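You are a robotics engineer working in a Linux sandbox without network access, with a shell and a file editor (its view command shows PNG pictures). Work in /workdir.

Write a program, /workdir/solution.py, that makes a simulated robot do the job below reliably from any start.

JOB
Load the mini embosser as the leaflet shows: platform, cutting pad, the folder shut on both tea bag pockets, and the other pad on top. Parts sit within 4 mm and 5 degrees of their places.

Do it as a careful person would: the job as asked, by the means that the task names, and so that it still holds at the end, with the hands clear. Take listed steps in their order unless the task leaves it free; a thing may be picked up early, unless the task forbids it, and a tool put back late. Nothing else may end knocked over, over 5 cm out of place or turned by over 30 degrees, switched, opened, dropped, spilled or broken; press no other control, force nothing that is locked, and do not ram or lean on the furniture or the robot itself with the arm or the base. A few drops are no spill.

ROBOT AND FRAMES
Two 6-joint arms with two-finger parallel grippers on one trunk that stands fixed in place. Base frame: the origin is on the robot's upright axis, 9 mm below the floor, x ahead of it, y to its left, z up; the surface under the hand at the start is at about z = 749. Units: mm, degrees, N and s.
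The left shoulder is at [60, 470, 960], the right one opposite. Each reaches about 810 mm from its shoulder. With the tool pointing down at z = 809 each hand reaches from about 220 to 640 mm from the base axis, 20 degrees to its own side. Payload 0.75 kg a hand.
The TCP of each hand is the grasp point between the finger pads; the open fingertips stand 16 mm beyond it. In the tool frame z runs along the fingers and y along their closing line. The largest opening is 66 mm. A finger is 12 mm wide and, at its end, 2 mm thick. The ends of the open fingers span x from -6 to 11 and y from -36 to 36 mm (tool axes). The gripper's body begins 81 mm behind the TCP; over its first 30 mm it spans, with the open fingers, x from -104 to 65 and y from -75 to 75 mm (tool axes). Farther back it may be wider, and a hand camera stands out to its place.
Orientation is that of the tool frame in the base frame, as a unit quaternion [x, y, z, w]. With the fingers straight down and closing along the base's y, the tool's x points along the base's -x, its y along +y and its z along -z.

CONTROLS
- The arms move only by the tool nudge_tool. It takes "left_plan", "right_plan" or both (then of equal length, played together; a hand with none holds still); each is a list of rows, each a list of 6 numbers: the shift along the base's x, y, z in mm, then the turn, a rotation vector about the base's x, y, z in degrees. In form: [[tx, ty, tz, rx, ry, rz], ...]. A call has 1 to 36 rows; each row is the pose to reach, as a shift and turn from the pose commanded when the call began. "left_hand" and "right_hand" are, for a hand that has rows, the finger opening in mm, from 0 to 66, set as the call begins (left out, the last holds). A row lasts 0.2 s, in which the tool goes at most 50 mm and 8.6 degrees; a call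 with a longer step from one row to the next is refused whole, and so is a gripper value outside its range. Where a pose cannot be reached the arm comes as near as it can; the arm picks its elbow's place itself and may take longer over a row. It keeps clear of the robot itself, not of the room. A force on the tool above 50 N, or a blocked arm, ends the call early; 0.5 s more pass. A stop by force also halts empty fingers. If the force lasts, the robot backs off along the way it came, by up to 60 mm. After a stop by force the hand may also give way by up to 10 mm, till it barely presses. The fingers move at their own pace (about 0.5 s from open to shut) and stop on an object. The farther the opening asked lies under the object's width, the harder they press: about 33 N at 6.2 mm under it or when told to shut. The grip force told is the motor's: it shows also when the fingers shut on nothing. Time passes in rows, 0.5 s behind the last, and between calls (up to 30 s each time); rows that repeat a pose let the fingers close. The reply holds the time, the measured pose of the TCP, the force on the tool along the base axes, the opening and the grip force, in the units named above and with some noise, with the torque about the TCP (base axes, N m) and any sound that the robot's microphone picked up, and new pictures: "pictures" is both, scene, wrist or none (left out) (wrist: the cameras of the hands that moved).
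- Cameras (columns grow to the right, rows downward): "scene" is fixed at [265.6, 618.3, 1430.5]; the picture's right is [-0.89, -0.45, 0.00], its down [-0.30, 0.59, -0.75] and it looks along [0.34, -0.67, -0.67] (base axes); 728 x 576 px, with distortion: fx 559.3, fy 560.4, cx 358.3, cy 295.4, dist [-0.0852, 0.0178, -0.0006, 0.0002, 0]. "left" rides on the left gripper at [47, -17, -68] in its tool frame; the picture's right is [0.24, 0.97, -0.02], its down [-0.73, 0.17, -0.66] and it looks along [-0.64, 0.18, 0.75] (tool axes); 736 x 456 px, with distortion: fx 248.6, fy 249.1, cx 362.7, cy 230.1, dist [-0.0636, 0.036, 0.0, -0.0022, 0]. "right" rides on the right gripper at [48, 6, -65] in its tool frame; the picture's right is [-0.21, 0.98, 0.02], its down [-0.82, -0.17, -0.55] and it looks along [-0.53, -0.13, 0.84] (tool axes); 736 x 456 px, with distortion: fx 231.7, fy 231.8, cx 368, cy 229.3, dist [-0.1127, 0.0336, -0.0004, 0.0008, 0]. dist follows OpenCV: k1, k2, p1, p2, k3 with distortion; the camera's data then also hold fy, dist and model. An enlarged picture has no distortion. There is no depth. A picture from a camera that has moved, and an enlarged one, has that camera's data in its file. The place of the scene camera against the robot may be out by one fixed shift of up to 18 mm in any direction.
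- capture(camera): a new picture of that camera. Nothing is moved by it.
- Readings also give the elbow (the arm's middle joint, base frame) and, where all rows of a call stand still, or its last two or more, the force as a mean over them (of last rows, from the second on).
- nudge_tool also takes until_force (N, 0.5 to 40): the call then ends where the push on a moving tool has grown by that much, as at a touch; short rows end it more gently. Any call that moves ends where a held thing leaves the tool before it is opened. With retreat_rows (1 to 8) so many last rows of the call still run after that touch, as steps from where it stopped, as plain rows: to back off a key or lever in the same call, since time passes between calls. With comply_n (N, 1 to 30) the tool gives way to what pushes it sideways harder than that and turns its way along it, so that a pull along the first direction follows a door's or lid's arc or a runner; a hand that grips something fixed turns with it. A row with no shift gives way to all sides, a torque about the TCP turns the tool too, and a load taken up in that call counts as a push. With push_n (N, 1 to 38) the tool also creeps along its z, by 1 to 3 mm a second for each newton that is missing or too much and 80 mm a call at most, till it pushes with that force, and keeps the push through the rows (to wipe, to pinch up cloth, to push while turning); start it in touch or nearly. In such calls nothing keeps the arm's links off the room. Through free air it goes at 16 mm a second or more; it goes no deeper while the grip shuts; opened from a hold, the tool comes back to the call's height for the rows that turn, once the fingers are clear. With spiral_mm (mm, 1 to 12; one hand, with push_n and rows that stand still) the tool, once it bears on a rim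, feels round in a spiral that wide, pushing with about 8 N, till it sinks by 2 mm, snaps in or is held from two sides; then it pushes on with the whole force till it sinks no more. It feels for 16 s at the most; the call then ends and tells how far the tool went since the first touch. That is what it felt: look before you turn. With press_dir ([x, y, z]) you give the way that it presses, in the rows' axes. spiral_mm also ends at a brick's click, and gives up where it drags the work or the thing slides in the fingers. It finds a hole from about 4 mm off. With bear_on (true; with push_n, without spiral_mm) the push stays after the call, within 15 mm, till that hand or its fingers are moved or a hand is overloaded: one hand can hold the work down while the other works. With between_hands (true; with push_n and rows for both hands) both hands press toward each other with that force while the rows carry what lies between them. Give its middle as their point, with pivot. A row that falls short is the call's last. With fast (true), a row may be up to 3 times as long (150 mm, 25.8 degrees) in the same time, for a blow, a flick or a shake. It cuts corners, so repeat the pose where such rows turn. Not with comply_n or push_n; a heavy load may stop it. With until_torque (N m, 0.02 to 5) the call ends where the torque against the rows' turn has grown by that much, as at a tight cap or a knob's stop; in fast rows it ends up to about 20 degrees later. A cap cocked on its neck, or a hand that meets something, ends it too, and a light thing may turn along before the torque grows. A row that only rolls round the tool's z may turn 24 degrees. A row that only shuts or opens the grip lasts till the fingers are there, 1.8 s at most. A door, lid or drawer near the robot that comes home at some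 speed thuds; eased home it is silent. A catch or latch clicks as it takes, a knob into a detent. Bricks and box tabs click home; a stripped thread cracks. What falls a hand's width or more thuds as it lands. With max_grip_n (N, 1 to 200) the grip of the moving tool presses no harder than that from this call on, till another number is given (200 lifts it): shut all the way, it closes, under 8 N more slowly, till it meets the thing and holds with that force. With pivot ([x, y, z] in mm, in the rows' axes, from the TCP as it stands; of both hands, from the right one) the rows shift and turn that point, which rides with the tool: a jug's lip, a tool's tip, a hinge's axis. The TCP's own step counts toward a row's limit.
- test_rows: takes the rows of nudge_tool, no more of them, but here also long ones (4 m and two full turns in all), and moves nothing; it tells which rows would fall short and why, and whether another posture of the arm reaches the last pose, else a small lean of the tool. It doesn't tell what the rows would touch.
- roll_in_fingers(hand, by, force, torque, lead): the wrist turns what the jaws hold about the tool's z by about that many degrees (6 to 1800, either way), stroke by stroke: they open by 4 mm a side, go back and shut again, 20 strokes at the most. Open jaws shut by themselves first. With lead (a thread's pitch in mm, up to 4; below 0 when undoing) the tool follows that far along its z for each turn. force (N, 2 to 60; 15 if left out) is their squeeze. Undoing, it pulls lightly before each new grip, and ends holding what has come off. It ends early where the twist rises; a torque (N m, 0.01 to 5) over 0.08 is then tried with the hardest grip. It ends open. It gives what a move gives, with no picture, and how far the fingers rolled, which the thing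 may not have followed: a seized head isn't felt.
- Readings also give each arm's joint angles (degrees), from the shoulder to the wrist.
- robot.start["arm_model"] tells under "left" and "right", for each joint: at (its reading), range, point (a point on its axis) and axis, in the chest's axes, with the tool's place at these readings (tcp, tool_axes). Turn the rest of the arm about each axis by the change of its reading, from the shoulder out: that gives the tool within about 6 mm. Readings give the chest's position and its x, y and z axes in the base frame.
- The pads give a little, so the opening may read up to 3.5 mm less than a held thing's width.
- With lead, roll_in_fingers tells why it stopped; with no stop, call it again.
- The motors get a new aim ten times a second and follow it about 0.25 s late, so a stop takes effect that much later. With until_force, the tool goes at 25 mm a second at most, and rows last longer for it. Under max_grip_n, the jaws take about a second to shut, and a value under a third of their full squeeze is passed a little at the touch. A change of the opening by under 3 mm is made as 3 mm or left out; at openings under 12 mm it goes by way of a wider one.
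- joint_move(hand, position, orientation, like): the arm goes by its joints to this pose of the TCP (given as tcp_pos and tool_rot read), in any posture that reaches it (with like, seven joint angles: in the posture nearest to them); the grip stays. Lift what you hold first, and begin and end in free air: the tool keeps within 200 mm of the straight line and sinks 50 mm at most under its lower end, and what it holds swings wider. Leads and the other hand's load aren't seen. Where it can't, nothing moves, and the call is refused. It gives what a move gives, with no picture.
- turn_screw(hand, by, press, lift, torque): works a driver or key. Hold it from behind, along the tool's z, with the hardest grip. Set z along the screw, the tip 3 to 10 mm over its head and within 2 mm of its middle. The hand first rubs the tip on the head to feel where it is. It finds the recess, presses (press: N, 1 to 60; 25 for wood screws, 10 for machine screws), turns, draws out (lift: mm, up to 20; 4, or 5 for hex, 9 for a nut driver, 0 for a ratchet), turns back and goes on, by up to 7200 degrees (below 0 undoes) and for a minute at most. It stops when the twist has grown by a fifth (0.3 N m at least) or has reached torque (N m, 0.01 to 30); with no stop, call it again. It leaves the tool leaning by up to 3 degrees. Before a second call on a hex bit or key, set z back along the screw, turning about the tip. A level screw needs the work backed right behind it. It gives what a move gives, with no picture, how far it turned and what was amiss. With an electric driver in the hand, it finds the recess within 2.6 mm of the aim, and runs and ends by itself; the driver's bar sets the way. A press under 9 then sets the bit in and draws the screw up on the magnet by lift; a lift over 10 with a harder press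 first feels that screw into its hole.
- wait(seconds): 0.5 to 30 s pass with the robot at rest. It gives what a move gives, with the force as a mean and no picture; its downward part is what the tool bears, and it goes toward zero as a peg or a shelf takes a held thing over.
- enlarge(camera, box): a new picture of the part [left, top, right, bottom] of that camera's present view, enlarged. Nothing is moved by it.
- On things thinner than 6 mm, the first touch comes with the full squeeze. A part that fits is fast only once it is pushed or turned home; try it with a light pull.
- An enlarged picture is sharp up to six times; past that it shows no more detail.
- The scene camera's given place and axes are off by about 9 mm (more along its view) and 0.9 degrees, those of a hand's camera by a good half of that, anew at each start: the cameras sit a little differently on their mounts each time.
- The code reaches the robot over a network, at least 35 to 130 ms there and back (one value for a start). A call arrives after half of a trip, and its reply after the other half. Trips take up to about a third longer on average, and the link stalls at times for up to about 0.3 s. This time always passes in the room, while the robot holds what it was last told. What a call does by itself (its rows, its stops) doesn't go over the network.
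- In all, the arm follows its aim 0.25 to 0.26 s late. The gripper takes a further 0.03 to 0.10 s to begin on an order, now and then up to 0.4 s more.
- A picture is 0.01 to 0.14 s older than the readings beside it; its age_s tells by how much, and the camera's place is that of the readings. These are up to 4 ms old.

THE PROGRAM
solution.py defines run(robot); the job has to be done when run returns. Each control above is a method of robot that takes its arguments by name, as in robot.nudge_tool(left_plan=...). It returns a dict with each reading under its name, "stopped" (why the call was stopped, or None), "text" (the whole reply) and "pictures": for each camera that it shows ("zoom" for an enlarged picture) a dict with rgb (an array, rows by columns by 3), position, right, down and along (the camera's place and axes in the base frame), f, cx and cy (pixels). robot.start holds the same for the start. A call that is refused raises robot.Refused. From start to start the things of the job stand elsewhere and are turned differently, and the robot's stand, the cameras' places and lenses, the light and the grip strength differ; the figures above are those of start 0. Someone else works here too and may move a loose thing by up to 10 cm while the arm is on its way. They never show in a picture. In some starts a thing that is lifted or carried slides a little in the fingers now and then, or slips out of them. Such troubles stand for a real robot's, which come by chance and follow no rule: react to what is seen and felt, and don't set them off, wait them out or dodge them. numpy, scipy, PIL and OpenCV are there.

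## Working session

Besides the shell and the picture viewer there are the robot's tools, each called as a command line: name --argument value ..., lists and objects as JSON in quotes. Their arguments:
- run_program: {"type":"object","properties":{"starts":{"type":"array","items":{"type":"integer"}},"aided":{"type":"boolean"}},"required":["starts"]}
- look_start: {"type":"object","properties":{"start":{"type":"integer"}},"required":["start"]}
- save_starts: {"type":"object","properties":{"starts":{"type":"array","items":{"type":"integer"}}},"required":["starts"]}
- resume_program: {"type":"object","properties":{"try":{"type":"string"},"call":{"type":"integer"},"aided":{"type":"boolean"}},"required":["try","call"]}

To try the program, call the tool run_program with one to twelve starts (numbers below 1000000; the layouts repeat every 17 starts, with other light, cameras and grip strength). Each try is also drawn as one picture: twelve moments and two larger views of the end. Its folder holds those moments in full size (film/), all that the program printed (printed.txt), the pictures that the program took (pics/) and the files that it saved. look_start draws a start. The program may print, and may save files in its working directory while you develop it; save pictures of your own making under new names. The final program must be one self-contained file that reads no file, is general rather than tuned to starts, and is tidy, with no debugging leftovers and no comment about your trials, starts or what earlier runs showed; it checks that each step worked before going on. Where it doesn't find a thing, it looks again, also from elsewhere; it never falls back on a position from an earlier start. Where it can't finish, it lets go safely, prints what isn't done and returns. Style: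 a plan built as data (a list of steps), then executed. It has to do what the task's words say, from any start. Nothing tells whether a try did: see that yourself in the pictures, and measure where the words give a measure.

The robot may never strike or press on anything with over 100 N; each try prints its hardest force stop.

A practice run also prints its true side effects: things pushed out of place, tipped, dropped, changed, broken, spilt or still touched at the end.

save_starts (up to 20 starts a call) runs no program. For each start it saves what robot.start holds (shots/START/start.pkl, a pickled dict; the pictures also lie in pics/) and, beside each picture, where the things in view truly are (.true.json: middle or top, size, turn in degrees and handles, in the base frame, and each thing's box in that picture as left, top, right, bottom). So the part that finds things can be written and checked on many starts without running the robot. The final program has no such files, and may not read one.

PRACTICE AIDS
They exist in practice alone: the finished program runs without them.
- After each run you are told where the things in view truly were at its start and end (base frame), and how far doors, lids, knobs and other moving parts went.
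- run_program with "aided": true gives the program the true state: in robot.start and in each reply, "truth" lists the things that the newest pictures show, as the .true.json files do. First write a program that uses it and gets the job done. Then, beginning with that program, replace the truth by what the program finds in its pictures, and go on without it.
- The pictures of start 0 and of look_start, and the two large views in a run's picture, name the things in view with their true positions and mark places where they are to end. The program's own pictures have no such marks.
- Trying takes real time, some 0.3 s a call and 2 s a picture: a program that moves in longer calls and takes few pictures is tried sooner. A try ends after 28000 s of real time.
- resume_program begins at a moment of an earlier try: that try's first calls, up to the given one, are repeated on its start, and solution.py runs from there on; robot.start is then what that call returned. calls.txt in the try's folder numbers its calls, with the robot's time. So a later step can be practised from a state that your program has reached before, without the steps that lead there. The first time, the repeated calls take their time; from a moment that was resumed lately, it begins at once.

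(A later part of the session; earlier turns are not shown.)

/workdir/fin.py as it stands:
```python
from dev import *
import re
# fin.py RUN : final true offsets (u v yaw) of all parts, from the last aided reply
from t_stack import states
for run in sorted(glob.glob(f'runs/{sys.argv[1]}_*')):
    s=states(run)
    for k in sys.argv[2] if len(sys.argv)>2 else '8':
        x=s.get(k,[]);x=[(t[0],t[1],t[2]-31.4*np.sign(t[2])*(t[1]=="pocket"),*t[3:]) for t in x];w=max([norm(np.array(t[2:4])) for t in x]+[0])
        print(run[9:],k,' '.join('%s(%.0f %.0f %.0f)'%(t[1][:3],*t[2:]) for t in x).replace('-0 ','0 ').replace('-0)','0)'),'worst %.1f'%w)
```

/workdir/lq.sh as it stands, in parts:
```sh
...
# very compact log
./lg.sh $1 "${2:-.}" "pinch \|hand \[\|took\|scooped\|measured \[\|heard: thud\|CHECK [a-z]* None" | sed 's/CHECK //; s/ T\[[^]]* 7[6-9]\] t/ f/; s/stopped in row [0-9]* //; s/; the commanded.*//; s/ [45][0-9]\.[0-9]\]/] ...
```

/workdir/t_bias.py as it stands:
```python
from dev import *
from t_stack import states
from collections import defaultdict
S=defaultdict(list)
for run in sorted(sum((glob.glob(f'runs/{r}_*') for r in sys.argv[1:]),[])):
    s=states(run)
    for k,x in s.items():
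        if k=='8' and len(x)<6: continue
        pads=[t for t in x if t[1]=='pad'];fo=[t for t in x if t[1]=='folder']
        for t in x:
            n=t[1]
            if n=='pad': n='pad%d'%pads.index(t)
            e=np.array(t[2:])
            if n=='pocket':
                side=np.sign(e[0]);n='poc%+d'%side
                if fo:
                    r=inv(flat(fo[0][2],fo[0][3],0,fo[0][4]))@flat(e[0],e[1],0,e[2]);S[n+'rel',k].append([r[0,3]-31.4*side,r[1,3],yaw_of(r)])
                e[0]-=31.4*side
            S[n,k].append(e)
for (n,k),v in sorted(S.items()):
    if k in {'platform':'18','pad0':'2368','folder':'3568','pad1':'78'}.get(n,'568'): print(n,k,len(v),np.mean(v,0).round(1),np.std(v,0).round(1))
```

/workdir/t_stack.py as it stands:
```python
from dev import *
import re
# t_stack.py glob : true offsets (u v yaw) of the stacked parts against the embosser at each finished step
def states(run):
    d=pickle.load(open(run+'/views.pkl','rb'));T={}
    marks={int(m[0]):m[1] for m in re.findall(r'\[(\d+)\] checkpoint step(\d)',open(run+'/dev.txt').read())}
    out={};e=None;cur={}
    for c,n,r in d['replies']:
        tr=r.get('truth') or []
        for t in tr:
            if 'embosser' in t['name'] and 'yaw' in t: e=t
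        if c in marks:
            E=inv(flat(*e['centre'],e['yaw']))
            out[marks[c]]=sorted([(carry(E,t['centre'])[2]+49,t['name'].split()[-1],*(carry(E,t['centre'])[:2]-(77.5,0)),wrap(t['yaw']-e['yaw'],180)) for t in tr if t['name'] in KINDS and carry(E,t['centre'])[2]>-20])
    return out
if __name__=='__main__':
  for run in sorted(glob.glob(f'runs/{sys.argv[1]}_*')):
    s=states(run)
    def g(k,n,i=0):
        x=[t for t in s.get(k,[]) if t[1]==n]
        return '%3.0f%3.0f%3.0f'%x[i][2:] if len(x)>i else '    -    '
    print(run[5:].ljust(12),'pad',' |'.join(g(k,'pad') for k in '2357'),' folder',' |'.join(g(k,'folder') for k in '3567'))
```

run_program --starts '[76,77,79,80,81,82,83,84,85,90,95,99]' --aided true

```text
start 76: the program ran to its end; ended at 594 s after 276 calls; force stops 0; side effects: none; picture: runs/064_start76/film.png
truly, at the start (base frame, mm): mini platform middle [656.0, -372.0, 762.0], turned -68.0 degrees; mini cutting pad middle [506.0, -302.0, 767.0], turned -89.0 degrees; mini embossing folder middle [368.0, 149.0, 769.0], turned -102.0 degrees; small tea bag pocket middle [383.0, -11.0, 766.0], turned -83.0 degrees; small tea bag pocket middle [387.0, -126.0, 766.0], turned -91.0 degrees; mini cutting pad middle [403.0, -306.0, 767.0], turned -87.0 degrees; mini folder flap middle [424.0, 137.0, 769.0], turned to 180.0 degrees (shut 0.0, open 180.0); mini crank middle [546.0, 11.0, 822.0], turned to -0.0 degrees (shut 0.0, open 360.0); grey project board middle [495.0, -82.0, 756.0], turned -88.0 degrees; mini embosser middle [568.0, -18.0, 805.0], turned -88.0 degrees; mini roller middle [567.0, 5.0, 775.0], turned to -0.0 degrees (shut 0.0, open 360.0)
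truly, at the end (base frame, mm): mini platform middle [571.0, -95.0, 792.0], turned -88.0 degrees; mini cutting pad middle [570.0, -96.0, 801.0], turned -88.0 degrees; mini embossing folder middle [570.0, -97.0, 803.0], turned -89.0 degrees; small tea bag pocket middle [571.0, -128.0, 805.0], turned -90.0 degrees; small tea bag pocket middle [570.0, -65.0, 805.0], turned -93.0 degrees; mini cutting pad middle [570.0, -93.0, 809.0], turned -88.0 degrees; mini folder flap middle [570.0, -97.0, 807.0], turned to -0.0 degrees (shut 0.0, open 180.0); grey project board middle [495.0, -83.0, 756.0], turned -88.0 degrees; mini crank middle [546.0, 11.0, 822.0], turned to -0.3 degrees (shut 0.0, open 360.0); mini embosser middle [568.0, -18.0, 805.0], turned -88.0 degrees; mini roller middle [567.0, 5.0, 775.0], turned to -0.3 degrees (shut 0.0, open 360.0); leaflet middle [809.0, -63.0, 876.0], turned -84.0 degrees
truly, parts that move: mini folder flap turns from 0 (shut) to 180 (open) degrees: 180 at the start, -0 to 180 on the way, -0 at the end; mini crank turns from 0 (shut) to 360 (open) degrees: -0 at the start, -0.3 to -0 on the way, -0.3 at the end; mini roller turns from 0 (shut) to 360 (open) degrees: -0 at the start, -0.3 to -0 on the way, -0.3 at the end

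start 77: the program ran to its end; ended at 458 s after 203 calls; force stops 0; side effects: none; picture: runs/064_start77/film.png
truly, at the start (base frame, mm): mini platform middle [518.0, -455.0, 760.0], turned -59.0 degrees; mini cutting pad middle [405.0, -338.0, 765.0], turned -97.0 degrees; mini embossing folder middle [333.0, 125.0, 767.0], turned -99.0 degrees; small tea bag pocket middle [323.0, -33.0, 764.0], turned -91.0 degrees; small tea bag pocket middle [312.0, -147.0, 764.0], turned -99.0 degrees; mini cutting pad middle [303.0, -327.0, 765.0], turned -95.0 degrees; mini crank middle [488.0, -33.0, 820.0], turned to -0.0 degrees (shut 0.0, open 360.0); mini folder flap middle [389.0, 116.0, 767.0], turned to 180.0 degrees (shut 0.0, open 180.0); mini embosser middle [506.0, -64.0, 803.0], turned -96.0 degrees; mini roller middle [508.0, -42.0, 773.0], turned to -0.0 degrees (shut 0.0, open 360.0); grey project board middle [425.0, -119.0, 754.0], turned -96.0 degrees; leaflet middle [732.0, -68.0, 874.0], turned -88.0 degrees
truly, at the end (base frame, mm): mini platform middle [498.0, -141.0, 790.0], turned -96.0 degrees; mini cutting pad middle [498.0, -142.0, 799.0], turned -98.0 degrees; mini embossing folder middle [499.0, -142.0, 801.0], turned -96.0 degrees; small tea bag pocket middle [503.0, -111.0, 803.0], turned -96.0 degrees; small tea bag pocket middle [497.0, -173.0, 803.0], turned -95.0 degrees; mini cutting pad middle [498.0, -142.0, 807.0], turned -96.0 degrees; mini folder flap middle [499.0, -142.0, 805.0], turned to -0.0 degrees (shut 0.0, open 180.0); grey project board middle [425.0, -118.0, 754.0], turned -96.0 degrees; mini crank middle [489.0, -33.0, 820.0], turned to -0.2 degrees (shut 0.0, open 360.0); mini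 embosser middle [507.0, -64.0, 803.0], turned -96.0 degrees; mini roller middle [509.0, -42.0, 773.0], turned to -0.2 degrees (shut 0.0, open 360.0)
truly, parts that move: mini crank turns from 0 (shut) to 360 (open) degrees: -0 at the start, -0.2 to -0 on the way, -0.2 at the end; mini folder flap turns from 0 (shut) to 180 (open) degrees: 180 at the start, -0 to 180 on the way, -0 at the end; mini roller turns from 0 (shut) to 360 (open) degrees: -0 at the start, -0.2 to -0 on the way, -0.2 at the end

start 79: the program ran to its end; ended at 572 s after 252 calls; force stops 0; side effects: none; picture: runs/064_start79/film.png
truly, at the start (base frame, mm): mini platform middle [534.0, -356.0, 752.0], turned 89.0 degrees; mini cutting pad middle [450.0, -351.0, 757.0], turned -94.0 degrees; mini embossing folder middle [359.0, 108.0, 759.0], turned 96.0 degrees; small tea bag pocket middle [354.0, -50.0, 756.0], turned -88.0 degrees; small tea bag pocket middle [347.0, -165.0, 756.0], turned -96.0 degrees; mini cutting pad middle [347.0, -345.0, 757.0], turned -92.0 degrees; mini folder flap middle [303.0, 102.0, 759.0], turned to 180.0 degrees (shut 0.0, open 180.0); mini crank middle [519.0, -42.0, 812.0], turned to -0.0 degrees (shut 0.0, open 360.0); mini embosser middle [538.0, -73.0, 794.0], turned -93.0 degrees; mini roller middle [539.0, -50.0, 765.0], turned to -0.0 degrees (shut 0.0, open 360.0); grey project board middle [460.0, -131.0, 745.0], turned -93.0 degrees
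truly, at the end (base frame, mm): mini platform middle [533.0, -150.0, 782.0], turned -94.0 degrees; mini cutting pad middle [534.0, -150.0, 790.0], turned -93.0 degrees; mini embossing folder middle [533.0, -149.0, 793.0], turned -94.0 degrees; small tea bag pocket middle [536.0, -120.0, 795.0], turned -96.0 degrees; small tea bag pocket middle [529.0, -181.0, 795.0], turned -94.0 degrees; mini cutting pad middle [533.0, -150.0, 799.0], turned -93.0 degrees; mini folder flap middle [533.0, -149.0, 797.0], turned to -0.0 degrees (shut 0.0, open 180.0); grey project board middle [460.0, -131.0, 745.0], turned -93.0 degrees; mini crank middle [519.0, -42.0, 812.0], turned to -0.2 degrees (shut 0.0, open 360.0); mini embosser middle [538.0, -73.0, 794.0], turned -93.0 degrees; mini roller middle [539.0, -50.0, 765.0], turned to -0.2 degrees (shut 0.0, open 360.0); leaflet middle [762.0, -123.0, 866.0], turned -101.0 degrees
truly, parts that move: mini folder flap turns from 0 (shut) to 180 (open) degrees: 180 at the start, -0 to 180 on the way, -0 at the end; mini crank turns from 0 (shut) to 360 (open) degrees: -0 at the start, -0.2 to -0 on the way, -0.2 at the end; mini roller turns from 0 (shut) to 360 (open) degrees: -0 at the start, -0.2 to -0 on the way, -0.2 at the end

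start 80: the program ran to its end; ended at 499 s after 225 calls; force stops 0; side effects: none; picture: runs/064_start80/film.png
truly, at the start (base frame, mm): mini platform middle [595.0, -225.0, 763.0], turned 81.0 degrees; mini cutting pad middle [506.0, -286.0, 768.0], turned -86.0 degrees; mini embossing folder middle [349.0, 158.0, 769.0], turned -85.0 degrees; small tea bag pocket middle [368.0, -1.0, 767.0], turned -80.0 degrees; small tea bag pocket middle [378.0, -116.0, 767.0], turned -88.0 degrees; mini cutting pad middle [403.0, -294.0, 768.0], turned -84.0 degrees; mini folder flap middle [405.0, 162.0, 769.0], turned to 180.0 degrees (shut 0.0, open 180.0); mini crank middle [530.0, 29.0, 822.0], turned to -0.0 degrees (shut 0.0, open 360.0); mini embosser middle [554.0, 2.0, 805.0], turned -85.0 degrees; mini roller middle [552.0, 24.0, 775.0], turned to -0.0 degrees (shut 0.0, open 360.0); grey project board middle [484.0, -67.0, 756.0], turned -85.0 degrees
truly, at the end (base frame, mm): mini platform middle [560.0, -76.0, 793.0], turned -85.0 degrees; mini cutting pad middle [560.0, -76.0, 801.0], turned -85.0 degrees; mini embossing folder middle [561.0, -76.0, 804.0], turned -86.0 degrees; small tea bag pocket middle [558.0, -45.0, 806.0], turned -85.0 degrees; small tea bag pocket middle [565.0, -109.0, 806.0], turned -90.0 degrees; mini cutting pad middle [560.0, -75.0, 810.0], turned -85.0 degrees; mini folder flap middle [561.0, -76.0, 807.0], turned to -0.0 degrees (shut 0.0, open 180.0); grey project board middle [484.0, -67.0, 756.0], turned -85.0 degrees; mini crank middle [530.0, 29.0, 822.0], turned to -0.2 degrees (shut 0.0, open 360.0); mini embosser middle [553.0, 2.0, 805.0], turned -85.0 degrees; mini roller middle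 [552.0, 24.0, 775.0], turned to -0.2 degrees (shut 0.0, open 360.0); leaflet middle [787.0, -2.0, 877.0], turned -80.0 degrees
truly, parts that move: mini folder flap turns from 0 (shut) to 180 (open) degrees: 180 at the start, -0 to 180 on the way, -0 at the end; mini crank turns from 0 (shut) to 360 (open) degrees: -0 at the start, -0.2 to -0 on the way, -0.2 at the end; mini roller turns from 0 (shut) to 360 (open) degrees: -0 at the start, -0.2 to -0 on the way, -0.2 at the end

start 81: the program ran to its end; ended at 593 s after 265 calls; force stops 0; side effects: none; picture: runs/064_start81/film.png
truly, at the start (base frame, mm): mini platform middle [576.0, -267.0, 762.0], turned 83.0 degrees; mini cutting pad middle [485.0, -269.0, 767.0], turned -94.0 degrees; mini embossing folder middle [390.0, 195.0, 769.0], turned -102.0 degrees; small tea bag pocket middle [390.0, 32.0, 766.0], turned -88.0 degrees; small tea bag pocket middle [383.0, -83.0, 766.0], turned -96.0 degrees; mini cutting pad middle [382.0, -263.0, 767.0], turned -92.0 degrees; mini folder flap middle [446.0, 183.0, 769.0], turned to 180.0 degrees (shut 0.0, open 180.0); mini crank middle [554.0, 39.0, 822.0], turned to -0.0 degrees (shut 0.0, open 360.0); grey project board middle [495.0, -49.0, 755.0], turned -93.0 degrees; mini embosser middle [573.0, 9.0, 804.0], turned -93.0 degrees; mini roller middle [575.0, 31.0, 775.0], turned to -0.0 degrees (shut 0.0, open 360.0)
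truly, at the end (base frame, mm): mini platform middle [569.0, -70.0, 792.0], turned -93.0 degrees; mini cutting pad middle [569.0, -67.0, 809.0], turned -93.0 degrees; mini embossing folder middle [568.0, -68.0, 803.0], turned -93.0 degrees; small tea bag pocket middle [572.0, -38.0, 805.0], turned -91.0 degrees; small tea bag pocket middle [565.0, -100.0, 805.0], turned -96.0 degrees; mini cutting pad middle [569.0, -67.0, 800.0], turned -93.0 degrees; mini folder flap middle [568.0, -68.0, 807.0], turned to -0.0 degrees (shut 0.0, open 180.0); grey project board middle [495.0, -49.0, 755.0], turned -93.0 degrees; mini crank middle [554.0, 39.0, 822.0], turned to -0.2 degrees (shut 0.0, open 360.0); mini embosser middle [573.0, 9.0, 804.0], turned -93.0 degrees; mini roller middle [575.0, 31.0, 775.0], turned to -0.2 degrees (shut 0.0, open 360.0); leaflet middle [771.0, -26.0, 876.0], turned -96.0 degrees
truly, parts that move: mini folder flap turns from 0 (shut) to 180 (open) degrees: 180 at the start, -0 to 180 on the way, -0 at the end; mini crank turns from 0 (shut) to 360 (open) degrees: -0 at the start, -0.2 to -0 on the way, -0.2 at the end; mini roller turns from 0 (shut) to 360 (open) degrees: -0 at the start, -0.2 to -0 on the way, -0.2 at the end

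start 82: the program ran to its end; ended at 574 s after 259 calls; force stops 0; side effects: none; picture: runs/064_start82/film.png
truly, at the start (base frame, mm): mini platform middle [557.0, -350.0, 751.0], turned 80.0 degrees; mini cutting pad middle [452.0, -316.0, 756.0], turned -97.0 degrees; mini embossing folder middle [378.0, 143.0, 757.0], turned 99.0 degrees; small tea bag pocket middle [370.0, -11.0, 755.0], turned -91.0 degrees; small tea bag pocket middle [358.0, -126.0, 755.0], turned -99.0 degrees; mini cutting pad middle [350.0, -306.0, 756.0], turned -95.0 degrees; mini folder flap middle [322.0, 134.0, 757.0], turned to 180.0 degrees (shut 0.0, open 180.0); mini crank middle [535.0, -11.0, 810.0], turned to -0.0 degrees (shut 0.0, open 360.0); mini embosser middle [553.0, -43.0, 793.0], turned -96.0 degrees; mini roller middle [555.0, -20.0, 763.0], turned to -0.0 degrees (shut 0.0, open 360.0); grey project board middle [472.0, -97.0, 744.0], turned -96.0 degrees
truly, at the end (base frame, mm): mini platform middle [544.0, -120.0, 781.0], turned -96.0 degrees; mini cutting pad middle [545.0, -121.0, 798.0], turned -95.0 degrees; mini embossing folder middle [546.0, -118.0, 792.0], turned -96.0 degrees; small tea bag pocket middle [544.0, -148.0, 793.0], turned -96.0 degrees; small tea bag pocket middle [549.0, -86.0, 793.0], turned -97.0 degrees; mini cutting pad middle [545.0, -120.0, 789.0], turned -96.0 degrees; mini folder flap middle [546.0, -118.0, 795.0], turned to -0.0 degrees (shut 0.0, open 180.0); grey project board middle [472.0, -97.0, 744.0], turned -96.0 degrees; mini crank middle [535.0, -11.0, 810.0], turned to -0.2 degrees (shut 0.0, open 360.0); mini embosser middle [553.0, -43.0, 793.0], turned -96.0 degrees; mini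 roller middle [555.0, -20.0, 763.0], turned to -0.2 degrees (shut 0.0, open 360.0); leaflet middle [757.0, -172.0, 865.0], turned -98.0 degrees
truly, parts that move: mini folder flap turns from 0 (shut) to 180 (open) degrees: 180 at the start, -0 to 180 on the way, -0 at the end; mini crank turns from 0 (shut) to 360 (open) degrees: -0 at the start, -0.2 to -0 on the way, -0.2 at the end; mini roller turns from 0 (shut) to 360 (open) degrees: -0 at the start, -0.2 to -0 on the way, -0.2 at the end

start 83: the program ran to its end; ended at 624 s after 280 calls; force stops 0; side effects: none; picture: runs/064_start83/film.png
truly, at the start (base frame, mm): mini platform middle [622.0, -311.0, 757.0], turned -168.0 degrees; mini cutting pad middle [475.0, -256.0, 762.0], turned -90.0 degrees; mini embossing folder middle [347.0, 195.0, 763.0], turned 106.0 degrees; small tea bag pocket middle [358.0, 37.0, 761.0], turned -84.0 degrees; small tea bag pocket middle [360.0, -78.0, 761.0], turned -92.0 degrees; mini cutting pad middle [372.0, -258.0, 762.0], turned -88.0 degrees; mini crank middle [522.0, 56.0, 816.0], turned to -0.0 degrees (shut 0.0, open 360.0); mini folder flap middle [293.0, 179.0, 763.0], turned to 180.0 degrees (shut 0.0, open 180.0); mini embosser middle [543.0, 27.0, 799.0], turned -89.0 degrees; mini roller middle [543.0, 50.0, 769.0], turned to -0.0 degrees (shut 0.0, open 360.0); grey project board middle [469.0, -36.0, 750.0], turned -89.0 degrees
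truly, at the end (base frame, mm): mini platform middle [544.0, -50.0, 787.0], turned -89.0 degrees; mini cutting pad middle [544.0, -51.0, 804.0], turned -89.0 degrees; mini embossing folder middle [544.0, -49.0, 798.0], turned -89.0 degrees; small tea bag pocket middle [542.0, -17.0, 800.0], turned -86.0 degrees; small tea bag pocket middle [545.0, -80.0, 800.0], turned -89.0 degrees; mini cutting pad middle [544.0, -52.0, 795.0], turned -89.0 degrees; mini folder flap middle [543.0, -49.0, 801.0], turned to -0.0 degrees (shut 0.0, open 180.0); grey project board middle [469.0, -36.0, 750.0], turned -89.0 degrees; mini crank middle [522.0, 56.0, 816.0], turned to -0.3 degrees (shut 0.0, open 360.0); mini embosser middle [543.0, 27.0, 799.0], turned -89.0 degrees; leaflet middle [773.0, -14.0, 871.0], turned -80.0 degrees
truly, parts that move: mini crank turns from 0 (shut) to 360 (open) degrees: -0 at the start, -0.3 to -0 on the way, -0.3 at the end; mini folder flap turns from 0 (shut) to 180 (open) degrees: 180 at the start, -0 to 180 on the way, -0 at the end; mini roller turns from 0 (shut) to 360 (open) degrees: -0 at the start, -0.3 to -0 on the way, -0.3 at the end

start 84: the program ran to its end; ended at 669 s after 295 calls; force stops 0; side effects: none; picture: runs/064_start84/film.png
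truly, at the start (base frame, mm): mini platform middle [385.0, -124.0, 761.0], turned 94.0 degrees; mini cutting pad middle [414.0, -296.0, 765.0], turned -91.0 degrees; mini embossing folder middle [298.0, 160.0, 767.0], turned -93.0 degrees; small tea bag pocket middle [301.0, -1.0, 764.0], turned -85.0 degrees; small tea bag pocket middle [301.0, -116.0, 764.0], turned -93.0 degrees; mini cutting pad middle [311.0, -296.0, 765.0], turned -89.0 degrees; mini folder flap middle [355.0, 157.0, 767.0], turned to 180.0 degrees (shut 0.0, open 180.0); mini crank middle [464.0, 16.0, 820.0], turned to -0.0 degrees (shut 0.0, open 360.0); mini embosser middle [486.0, -13.0, 803.0], turned -90.0 degrees; mini roller middle [486.0, 9.0, 773.0], turned to -0.0 degrees (shut 0.0, open 360.0); grey project board middle [411.0, -76.0, 754.0], turned -90.0 degrees; leaflet middle [701.0, -3.0, 874.0], turned -87.0 degrees
truly, at the end (base frame, mm): mini platform middle [485.0, -91.0, 791.0], turned -90.0 degrees; mini cutting pad middle [485.0, -91.0, 799.0], turned -90.0 degrees; mini embossing folder middle [486.0, -90.0, 801.0], turned -91.0 degrees; small tea bag pocket middle [485.0, -121.0, 803.0], turned -90.0 degrees; small tea bag pocket middle [488.0, -60.0, 803.0], turned -93.0 degrees; mini cutting pad middle [486.0, -91.0, 808.0], turned -90.0 degrees; mini folder flap middle [486.0, -90.0, 805.0], turned to -0.0 degrees (shut 0.0, open 180.0); grey project board middle [411.0, -76.0, 754.0], turned -90.0 degrees; mini crank middle [465.0, 16.0, 820.0], turned to -0.2 degrees (shut 0.0, open 360.0); mini embosser middle [486.0, -13.0, 803.0], turned -90.0 degrees; mini roller middle [486.0, 9.0, 773.0], turned to -0.2 degrees (shut 0.0, open 360.0); leaflet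 middle [701.0, -3.0, 874.0], turned -87.0 degrees
truly, parts that move: mini folder flap turns from 0 (shut) to 180 (open) degrees: 180 at the start, -0 to 180 on the way, -0 at the end; mini crank turns from 0 (shut) to 360 (open) degrees: -0 at the start, -0.2 to -0 on the way, -0.2 at the end; mini roller turns from 0 (shut) to 360 (open) degrees: -0 at the start, -0.2 to -0 on the way, -0.2 at the end

start 85: the program ran to its end; ended at 596 s after 270 calls; force stops 0; side effects: none; picture: runs/064_start85/film.png
truly, at the start (base frame, mm): mini platform middle [603.0, -328.0, 768.0], turned 96.0 degrees; mini cutting pad middle [505.0, -263.0, 772.0], turned -89.0 degrees; mini embossing folder middle [374.0, 188.0, 774.0], turned 93.0 degrees; small tea bag pocket middle [384.0, 29.0, 771.0], turned -83.0 degrees; small tea bag pocket middle [387.0, -86.0, 771.0], turned -91.0 degrees; mini cutting pad middle [402.0, -266.0, 772.0], turned -88.0 degrees; mini folder flap middle [317.0, 185.0, 774.0], turned to 180.0 degrees (shut 0.0, open 180.0); mini crank middle [548.0, 50.0, 827.0], turned to -0.0 degrees (shut 0.0, open 360.0); mini embosser middle [570.0, 21.0, 810.0], turned -88.0 degrees; grey project board middle [496.0, -43.0, 761.0], turned -88.0 degrees
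truly, at the end (base frame, mm): mini platform middle [572.0, -56.0, 798.0], turned -89.0 degrees; mini cutting pad middle [572.0, -55.0, 806.0], turned -88.0 degrees; mini embossing folder middle [571.0, -55.0, 808.0], turned -88.0 degrees; small tea bag pocket middle [569.0, -22.0, 810.0], turned -88.0 degrees; small tea bag pocket middle [572.0, -87.0, 810.0], turned -88.0 degrees; mini cutting pad middle [572.0, -55.0, 815.0], turned -88.0 degrees; mini folder flap middle [571.0, -55.0, 812.0], turned to -0.0 degrees (shut 0.0, open 180.0); grey project board middle [496.0, -43.0, 761.0], turned -88.0 degrees; mini crank middle [548.0, 50.0, 827.0], turned to -0.2 degrees (shut 0.0, open 360.0); mini embosser middle [570.0, 21.0, 810.0], turned -88.0 degrees; mini roller middle [569.0, 44.0, 780.0], turned to -0.2 degrees (shut 0.0, open 360.0)
truly, parts that move: mini folder flap turns from 0 (shut) to 180 (open) degrees: 180 at the start, -0 to 180 on the way, -0 at the end; mini crank turns from 0 (shut) to 360 (open) degrees: -0 at the start, -0.2 to -0 on the way, -0.2 at the end; mini roller turns from 0 (shut) to 360 (open) degrees: -0 at the start, -0.2 to -0 on the way, -0.2 at the end

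start 90: the program ran to its end; ended at 497 s after 218 calls; force stops 0; side effects: none; picture: runs/064_start90/film.png
truly, at the start (base frame, mm): mini platform middle [443.0, -326.0, 750.0], turned -95.0 degrees; mini cutting pad middle [364.0, -317.0, 754.0], turned -93.0 degrees; mini embossing folder middle [259.0, 142.0, 756.0], turned -92.0 degrees; small tea bag pocket middle [260.0, -19.0, 753.0], turned -87.0 degrees; small tea bag pocket middle [256.0, -133.0, 753.0], turned -95.0 degrees; mini cutting pad middle [261.0, -314.0, 754.0], turned -91.0 degrees; mini crank middle [425.0, -7.0, 809.0], turned to -0.0 degrees (shut 0.0, open 360.0); mini folder flap middle [316.0, 140.0, 756.0], turned to 180.0 degrees (shut 0.0, open 180.0); mini embosser middle [445.0, -37.0, 792.0], turned -92.0 degrees; mini roller middle [445.0, -14.0, 762.0], turned to -0.0 degrees (shut 0.0, open 360.0); grey project board middle [368.0, -97.0, 743.0], turned -92.0 degrees; leaflet middle [664.0, -144.0, 863.0], turned -90.0 degrees
truly, at the end (base frame, mm): mini platform middle [443.0, -115.0, 780.0], turned -92.0 degrees; mini cutting pad middle [443.0, -114.0, 788.0], turned -93.0 degrees; mini embossing folder middle [444.0, -113.0, 790.0], turned -93.0 degrees; small tea bag pocket middle [447.0, -84.0, 792.0], turned -95.0 degrees; small tea bag pocket middle [441.0, -144.0, 792.0], turned -95.0 degrees; mini cutting pad middle [444.0, -113.0, 797.0], turned -92.0 degrees; mini folder flap middle [444.0, -113.0, 794.0], turned to -0.0 degrees (shut 0.0, open 180.0); grey project board middle [368.0, -97.0, 743.0], turned -92.0 degrees; mini crank middle [425.0, -7.0, 809.0], turned to -0.1 degrees (shut 0.0, open 360.0); mini embosser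 middle [445.0, -37.0, 792.0], turned -92.0 degrees; leaflet middle [664.0, -144.0, 863.0], turned -90.0 degrees
truly, parts that move: mini crank turns from 0 (shut) to 360 (open) degrees: -0 at the start, -0.1 to -0 on the way, -0.1 at the end; mini folder flap turns from 0 (shut) to 180 (open) degrees: 180 at the start, -0 to 180 on the way, -0 at the end; mini roller turns from 0 (shut) to 360 (open) degrees: -0 at the start, -0.1 to -0 on the way, -0.1 at the end

start 95: the program ran to its end; ended at 661 s after 274 calls; force stops 0; side effects: none; picture: runs/064_start95/film.png
truly, at the start (base frame, mm): mini platform middle [619.0, -230.0, 758.0], turned 84.0 degrees; mini cutting pad middle [526.0, -232.0, 763.0], turned -86.0 degrees; mini embossing folder middle [374.0, 210.0, 765.0], turned 86.0 degrees; small tea bag pocket middle [389.0, 52.0, 762.0], turned -80.0 degrees; small tea bag pocket middle [398.0, -62.0, 762.0], turned -88.0 degrees; mini cutting pad middle [423.0, -241.0, 763.0], turned -84.0 degrees; mini folder flap middle [317.0, 215.0, 765.0], turned to 180.0 degrees (shut 0.0, open 180.0); mini crank middle [551.0, 83.0, 818.0], turned to -0.0 degrees (shut 0.0, open 360.0); grey project board middle [505.0, -13.0, 751.0], turned -85.0 degrees; mini embosser middle [574.0, 55.0, 800.0], turned -85.0 degrees; mini roller middle [572.0, 78.0, 771.0], turned to -0.0 degrees (shut 0.0, open 360.0)
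truly, at the end (base frame, mm): mini platform middle [582.0, -22.0, 788.0], turned -85.0 degrees; mini cutting pad middle [581.0, -19.0, 796.0], turned -85.0 degrees; mini embossing folder middle [580.0, -21.0, 799.0], turned -85.0 degrees; small tea bag pocket middle [577.0, 10.0, 801.0], turned -89.0 degrees; small tea bag pocket middle [582.0, -52.0, 801.0], turned -86.0 degrees; mini cutting pad middle [581.0, -20.0, 805.0], turned -88.0 degrees; mini folder flap middle [580.0, -21.0, 803.0], turned to -0.0 degrees (shut 0.0, open 180.0); grey project board middle [505.0, -13.0, 751.0], turned -85.0 degrees; mini crank middle [551.0, 83.0, 818.0], turned to -0.3 degrees (shut 0.0, open 360.0); mini embosser middle [575.0, 55.0, 800.0], turned -85.0 degrees; leaflet middle [787.0, 131.0, 872.0], turned -90.0 degrees
truly, parts that move: mini folder flap turns from 0 (shut) to 180 (open) degrees: 180 at the start, -0 to 180 on the way, -0 at the end; mini crank turns from 0 (shut) to 360 (open) degrees: -0 at the start, -0.3 to -0 on the way, -0.3 at the end; mini roller turns from 0 (shut) to 360 (open) degrees: -0 at the start, -0.3 to -0 on the way, -0.3 at the end

start 99: the program ran to its end; ended at 574 s after 255 calls; force stops 0; side effects: none; picture: runs/064_start99/film.png
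truly, at the start (base frame, mm): mini platform middle [557.0, -350.0, 751.0], turned 80.0 degrees; mini cutting pad middle [452.0, -316.0, 756.0], turned -97.0 degrees; mini embossing folder middle [378.0, 143.0, 757.0], turned 99.0 degrees; small tea bag pocket middle [370.0, -11.0, 755.0], turned -91.0 degrees; small tea bag pocket middle [358.0, -126.0, 755.0], turned -99.0 degrees; mini cutting pad middle [350.0, -306.0, 756.0], turned -95.0 degrees; mini folder flap middle [322.0, 134.0, 757.0], turned to 180.0 degrees (shut 0.0, open 180.0); mini crank middle [535.0, -11.0, 810.0], turned to -0.0 degrees (shut 0.0, open 360.0); grey project board middle [472.0, -97.0, 744.0], turned -96.0 degrees; mini embosser middle [553.0, -43.0, 793.0], turned -96.0 degrees; mini roller middle [555.0, -20.0, 763.0], turned to -0.0 degrees (shut 0.0, open 360.0)
truly, at the end (base frame, mm): mini platform middle [544.0, -120.0, 781.0], turned -96.0 degrees; mini cutting pad middle [544.0, -119.0, 789.0], turned -96.0 degrees; mini embossing folder middle [545.0, -119.0, 792.0], turned -98.0 degrees; small tea bag pocket middle [548.0, -88.0, 793.0], turned -96.0 degrees; small tea bag pocket middle [543.0, -150.0, 793.0], turned -98.0 degrees; mini cutting pad middle [544.0, -118.0, 798.0], turned -96.0 degrees; mini folder flap middle [545.0, -119.0, 795.0], turned to -0.0 degrees (shut 0.0, open 180.0); grey project board middle [472.0, -97.0, 744.0], turned -96.0 degrees; mini crank middle [535.0, -11.0, 810.0], turned to -0.2 degrees (shut 0.0, open 360.0); mini embosser middle [553.0, -43.0, 793.0], turned -96.0 degrees; mini roller middle [555.0, -20.0, 763.0], turned to -0.2 degrees (shut 0.0, open 360.0); leaflet middle [757.0, -172.0, 865.0], turned -98.0 degrees
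truly, parts that move: mini folder flap turns from 0 (shut) to 180 (open) degrees: 180 at the start, -0 to 180 on the way, -0 at the end; mini crank turns from 0 (shut) to 360 (open) degrees: -0 at the start, -0.2 to -0 on the way, -0.2 at the end; mini roller turns from 0 (shut) to 360 (open) degrees: -0 at the start, -0.2 to -0 on the way, -0.2 at the end
```

```bash
cd /workdir && python3 fin.py 064 8; grep "PRINT\|Traceb\|left the tool" runs/064*/dev.txt | grep -v "did not get there: stopped" | sed 's/runs.064_start//; s/.dev.txt//; s/; the commanded.*//' | cut -c1-130
```

```text
start76 8 pla(0 0 0) pad(1 -1 0) fol(2 -1 -1) poc(1 0 -5) poc(1 -1 -2) pad(-2 -1 0) worst 2.6
start77 8 pla(0 -1 0) pad(1 -1 -2) fol(1 0 0) poc(1 1 0) poc(1 1 1) pad(1 -1 0) worst 1.5
start79 8 pla(0 -1 -1) pad(0 0 0) fol(-1 -1 -1) poc(1 0 -3) poc(-1 -3 -1) pad(0 -1 0) worst 3.4
start80 8 pla(1 0 0) pad(1 0 0) fol(1 1 -1) poc(1 1 0) poc(3 2 -5) pad(0 0 0) worst 3.6
start81 8 pla(2 0 0) pad(-1 0 0) fol(0 -1 0) poc(1 1 2) poc(0 -2 -3) pad(-1 0 0) worst 2.3
start82 8 pla(0 -1 0) pad(0 0 0) fol(-2 1 0) poc(-3 1 -1) poc(-4 2 0) pad(1 0 1) worst 4.1
start83 8 pla(0 0 0) pad(2 0 0) fol(-1 0 0) poc(-2 -2 3) poc(-2 0 0) pad(1 0 0) worst 2.8
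start84 8 pla(0 -1 0) pad(0 -1 0) fol(0 0 -1) poc(1 2 -3) poc(-1 -1 0) pad(0 0 0) worst 2.2
start85 8 pla(0 -1 -1) pad(-1 -1 0) fol(-2 -2 0) poc(-3 -3 0) poc(-1 -2 0) pad(-1 -1 0) worst 4.0
start90 8 pla(1 1 0) pad(0 1 -1) fol(-2 2 -1) poc(1 4 -3) poc(-2 0 -3) pad(-2 2 0) worst 3.7
start95 8 pla(0 0 0) pad(-3 0 0) fol(-1 -2 0) poc(-1 -2 -4) poc(-2 -2 -1) pad(-2 -1 -3) worst 3.3
start99 8 pla(0 -1 0) pad(-1 -1 0) fol(-1 0 -2) poc(-1 0 0) poc(-1 1 -2) pad(-2 -1 0) worst 2.3
83:[234] !! stopped in row 7 (right hand): the held thing left the tool
84:[27] PRINT the platform on the embosser's bed: the platform is no longer where it was
84:[91] !! stopped in row 6 (right hand): the held thing left the tool
84:[193] PRINT the outer pocket in the folder: the pocket is not in the hand
84:[247] PRINT the other pad on top: the cutting pad is no longer where it was
85:[222] PRINT the other pad on top: the fingers do not hold the cutting pad
90:[168] !! stopped in row 6 (right hand): the held thing left the tool
99:[44] PRINT the platform on the embosser's bed: the platform is no longer where it was
```

```bash
cd /workdir && ls && wc -l src/*.py && python3 t_bias.py 060 064
```

```text
__pycache__
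bak
base0.py
brief.sh
build.sh
dev.py
dev.txt
devlog.py
devrun.py
ed.py
exp1.py
exp10.py
exp11.py
exp12.py
exp13.py
exp2.py
exp3.py
exp4.py
exp5.py
exp6.py
exp7.py
exp8.py
exp9.py
expcommon.py
fin.py
fork.py
lg.sh
lq.sh
mont.py
my
pics
runs
sh2.py
shots
show.py
solution.py
src
start0
t.py
t1.py
t2.py
t_53.py
t_65.py
t_arc.py
t_b2.py
t_bed.py
t_bias.py
t_cage.py
t_clip.py
t_cover.py
t_drop.py
t_fall.py
t_far.py
t_fb.py
t_fold2.py
t_folder.py
t_h2.py
t_h3.py
t_hand.py
t_land.py
t_layer.py
t_lie.py
t_near.py
t_pitch.py
t_ps.py
t_r2.py
t_reach.py
t_route.py
t_sc.py
t_search.py
t_st.py
t_stack.py
t_tip.py
tc.py
tf.py
tj.py
tq.py
tr.py
tt.py
x.py
x1.py
x2.py
x3.py
    34 src/a2_const.py
    18 src/a_head.py
   100 src/b_geom.py
    85 src/c_view.py
    67 src/d2_edges.py
   196 src/d_grid.py
    54 src/e_kin.py
   111 src/f_calib.py
   272 src/g_arm.py
   319 src/h_parts.py
   190 src/i_bench.py
   258 src/j_carry.py
   178 src/k_folder.py
   151 src/l_plan.py
  2033 total
folder 3 23 [-0.4 -0.6 -0.1] [0.8 1.  0.4]
folder 5 23 [-0.3 -0.9  0. ] [0.9 1.3 0.5]
folder 6 23 [-0.5  0.3 -0.7] [1.1 1.7 0.8]
folder 8 23 [-0.4  0.1 -0.6] [1.1 0.9 0.7]
pad0 2 24 [-0.2 -0.2  0. ] [0.9 0.8 0.2]
pad0 3 23 [-0.2 -0.2 -0.1] [0.9 1.  0.5]
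pad0 6 23 [-0.2 -0.2 -0.1] [0.9 1.  0.5]
pad0 8 23 [-0.4 -0.2 -0.2] [1.1 0.7 0.6]
pad1 7 23 [-0.2 -0.   0.1] [1.1 0.9 0.4]
pad1 8 23 [-0.3 -0.2 -0.1] [1.1 0.7 0.7]
platform 1 24 [ 0.1 -0.1 -0. ] [0.7 0.8 0.5]
platform 8 23 [ 0.1 -0.1 -0.1] [0.7 0.8 0.3]
poc+1 5 23 [-0.1 -1.2 -0.4] [1.2 2.  1.7]
poc+1 6 23 [-0.1 -0.3 -1.2] [1.5 2.1 1.9]
poc+1 8 23 [-0.4 -0.3 -1.3] [1.5 1.7 1.8]
poc+1rel 5 23 [ 0.2 -0.3 -0.4] [1.1 1.4 1.5]
poc+1rel 6 23 [ 0.3 -0.3 -0.6] [0.9 1.4 1.4]
poc+1rel 8 23 [ 0.1 -0.1 -0.7] [0.8 1.5 1.5]
poc-1 5 23 [-0.1 -1.5 -0.4] [1.4 1.9 2.2]
poc-1 6 23 [-0.4  0.4 -1.1] [1.6 2.3 2.5]
poc-1 8 23 [-0.4  0.3 -1. ] [1.7 1.6 2.4]
poc-1rel 5 23 [ 0.1 -0.6 -0.4] [1.2 1.3 2.3]
poc-1rel 6 23 [ 0.1 -0.3 -0.5] [1.2 1.4 2.3]
poc-1rel 8 23 [ 0.  -0.1 -0.4] [1.2 1.2 2.2]
```

```bash
cd /workdir && cat src/l_plan.py
```

```text
# ---------------------------------------------------------------- the plan

FLAP_FOOT = 1.2     # by how much the upright flap draws the base's outline toward itself
PAST_THE_FLAP = (20, 26, 32)    # from how far toward the robot the open folder is looked at


def see_part(bench, step, before, after):
    """An opaque part's pose if it lies level on the stack."""
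    kind, place = step.kind, step.place
    guesses = [place, *Chart([after], place[:3, 3], (90, 60)).candidates(kind, 3)]
    fits = [fit_part([after], kind, guess, (4, 4, .2, 0, 0, 4, 0), (9, 5, 3), faint=kind.green) for guess in guesses]
    for frame, score in sorted(fits, key=lambda fit: -fit[1]):
        distinct = score > .6 if kind.green else score > .4 and end_contrast([after], kind, frame) > .2
        frame = identify([after], kind, frame) if distinct else None
        if frame is not None and all(norm(between(frame, other)[:2]) > 20 for other in bench.laid[kind]):
            return frame
    return None


def see_layer(bench, step, before, after):
    return new_layer(before, after, step.kind, step.place)


def see_open_folder(bench, step, before, after):
    """The base's pose if it lies on the stack; the flap has to stand and veil what is behind it."""
    folder = new_layer(before, after, FOLDER, step.place) if bench.flap_up else None
    if folder is not None and change(before, after, flap_pose(folder, 90) @ pose((0, 3, 0)), 62, 25) < .07:
        raise Trouble("the folder's flap does not stand open")
    return None if folder is None else shifted(folder, v=-FLAP_FOOT)


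def offsets_when_squared(bench):
    """How far folder and pockets will lie from their places, along and across, once the folder is lined up."""
    offsets = np.array([between(place, frame)[:2] for place, frame in
                        zip((FOLDER_PLACE, INNER_PLACE, OUTER_PLACE), bench.laid[FOLDER] + bench.laid[POCKET])])
    return offsets - (0, offsets[0, 1])


def see_shut_folder(bench, step, before, after):
    """The flap's pose if it lies on the pockets, which show where the folder has got to.

    A shift along the bed counts only if it takes one of them too far from its place.
    """
    shift, green = veiled_pockets(after, POCKETS_PLACE, bench.laid[POCKET])
    if green < .05:
        raise Trouble("the pockets no longer show in the folder")
    bench.flap_up = green > .3
    bench.note_shift(shift)
    offsets, off = offsets_when_squared(bench), between(FOLDER_PLACE, bench.laid[FOLDER][0])
    off[0] = offsets[:, 0].mean() * (norm(offsets).max() > 3.4)
    return None if bench.flap_up else moved(step.place, off)


def see_stack(bench, step, before, after):
    """The upper pad's pose, against the look from before it was laid."""
    return new_layer(bench.looks[PAD][-2], after, step.kind, step.place)


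def slide_pocket(bench, step, lying):
    """Slides a pocket to its place and notes how far the slippery folder has come along."""
    slide(bench, step, lying)
    place, was = inv(bench.bed) @ step.place, inv(bench.bed) @ lying
    folder, drag = bench.laid[FOLDER][0], place @ inv(was)
    pockets = [place, *(shift @ pocket for pocket in bench.laid[POCKET] for shift in (np.eye(4), drag))]
    seen = new_layer(bench.looks[FOLDER][0], bench.inspect(PAST_THE_FLAP), FOLDER, FOLDER_PLACE, pockets)
    if seen is not None:
        came, whole = (between(folder, other)[[0, 1, 5]] for other in (shifted(seen, v=-FLAP_FOOT), drag @ folder))
        if came @ whole > whole @ whole / 2:
            bench.note_shift(drag)


def work_at(bench, step):
    """Works at one step till a look at the stack shows it done."""
    before, lying, searches, mends = bench.inspect(step.rolls), None, 0, 0
    bench.looks[step.kind].append(before)
    if step.kind is POCKET:
        likeliest = moved(FOLDER_PLACE, .75 * between(FOLDER_PLACE, bench.laid[FOLDER][0]))
        step = step._replace(place=likeliest @ inv(FOLDER_PLACE) @ step.place)
    for _ in range(10):
        on_board = step._replace(place=bench.bed @ step.place)
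        try:
            if lying is None:
                step.act(bench, on_board)
            else:
                mends += 1
                step.mend(bench, on_board, bench.bed @ lying)
        except Trouble as trouble:
            print(f"{step.what}: {trouble}")
            searches += isinstance(trouble, Missing)
            bench.let_go(step.kind)
            bench.inspect()
        lying = step.check(bench, step, before, bench.inspect(step.rolls))
        if lying is not None:
            off = between(step.place, lying)[[0, 1, 5]] / step.leeway
            if max(norm(off[:2]), abs(off[2])) < 1 + .06 * mends:
                bench.note_laid(step.kind, lying)
                return
        elif searches > 1:
            break
    raise Trouble("it did not work in several attempts")


class Chore(NamedTuple):
    """A step that gets the bench ready."""
    what: str
    carry_out: Callable


class Step(NamedTuple):
    """A step that builds up the stack."""
    what: str
    kind: Kind
    place: np.ndarray       # of the part's top, in the embosser's frame
    act: Callable
    check: Callable         # gives the part's pose on the stack, or None
    mend: Callable          # takes it from there to its place
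    leeway: tuple = (2.3, 2.3, 3.4)     # along and across in mm, and in degrees
    rolls: tuple = FROM_ABOVE      # from how far toward the robot the check may look

    def carry_out(self, bench):
        work_at(bench, self)


PLATFORM_PLACE = flat(STACK_U, BED_V, 43.7)
FOLDER_PLACE = flat(STACK_U, BED_V + .7, 48.7)
INNER_PLACE, POCKETS_PLACE, OUTER_PLACE = (flat(STACK_U + along, BED_V, 49.7) for along in (-31.4, 0, 31.4))
TOP_PLACE = flat(STACK_U, BED_V, 55.7)
PLAN = [
    Chore("a look round the board", Bench.survey),
    Chore("the folder made safe from tipping", steady_folder),
    Step("the platform on the embosser's bed", PLATFORM, PLATFORM_PLACE, lay, see_part, lay),
    Step("a cutting pad on the platform", PAD, flat(STACK_U, BED_V, 46.7), lay, see_layer, lay, (3.3, 4.5, 3.8)),
    Step("the open folder on the pad", FOLDER, FOLDER_PLACE, lay_folder, see_open_folder, slide, (3, 3.5, 3.4), PAST_THE_FLAP),
    Step("the inner pocket in the folder", POCKET, INNER_PLACE, lay, see_part, slide_pocket, (3, 3, 3.7)),
    Step("the outer pocket in the folder", POCKET, OUTER_PLACE, lay, see_part, slide_pocket, (3, 3, 3.7)),
    Step("the folder shut", FLAP, flat(STACK_U, BED_V, 52.7), shut_flap, see_shut_folder, slide, (1.6, 5, 3.4)),
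    Step("the other pad on top", PAD, TOP_PLACE, lay, see_layer, lay, (3.3, 5, 3.8)),
    Step("the stack squared up", PAD, TOP_PLACE, square_up, see_stack, lay, (3.5, 3.5, 4.2)),
]


def run(robot):
    bench, steps = Bench(robot), list(PLAN)
    try:
        while steps:
            steps[0].carry_out(bench)
            steps.pop(0)
    except Trouble as trouble:
        print(f"Stopped, as {trouble}. Not done: {'; '.join(step.what for step in steps)}.")
    bench.park(bench.right)
```

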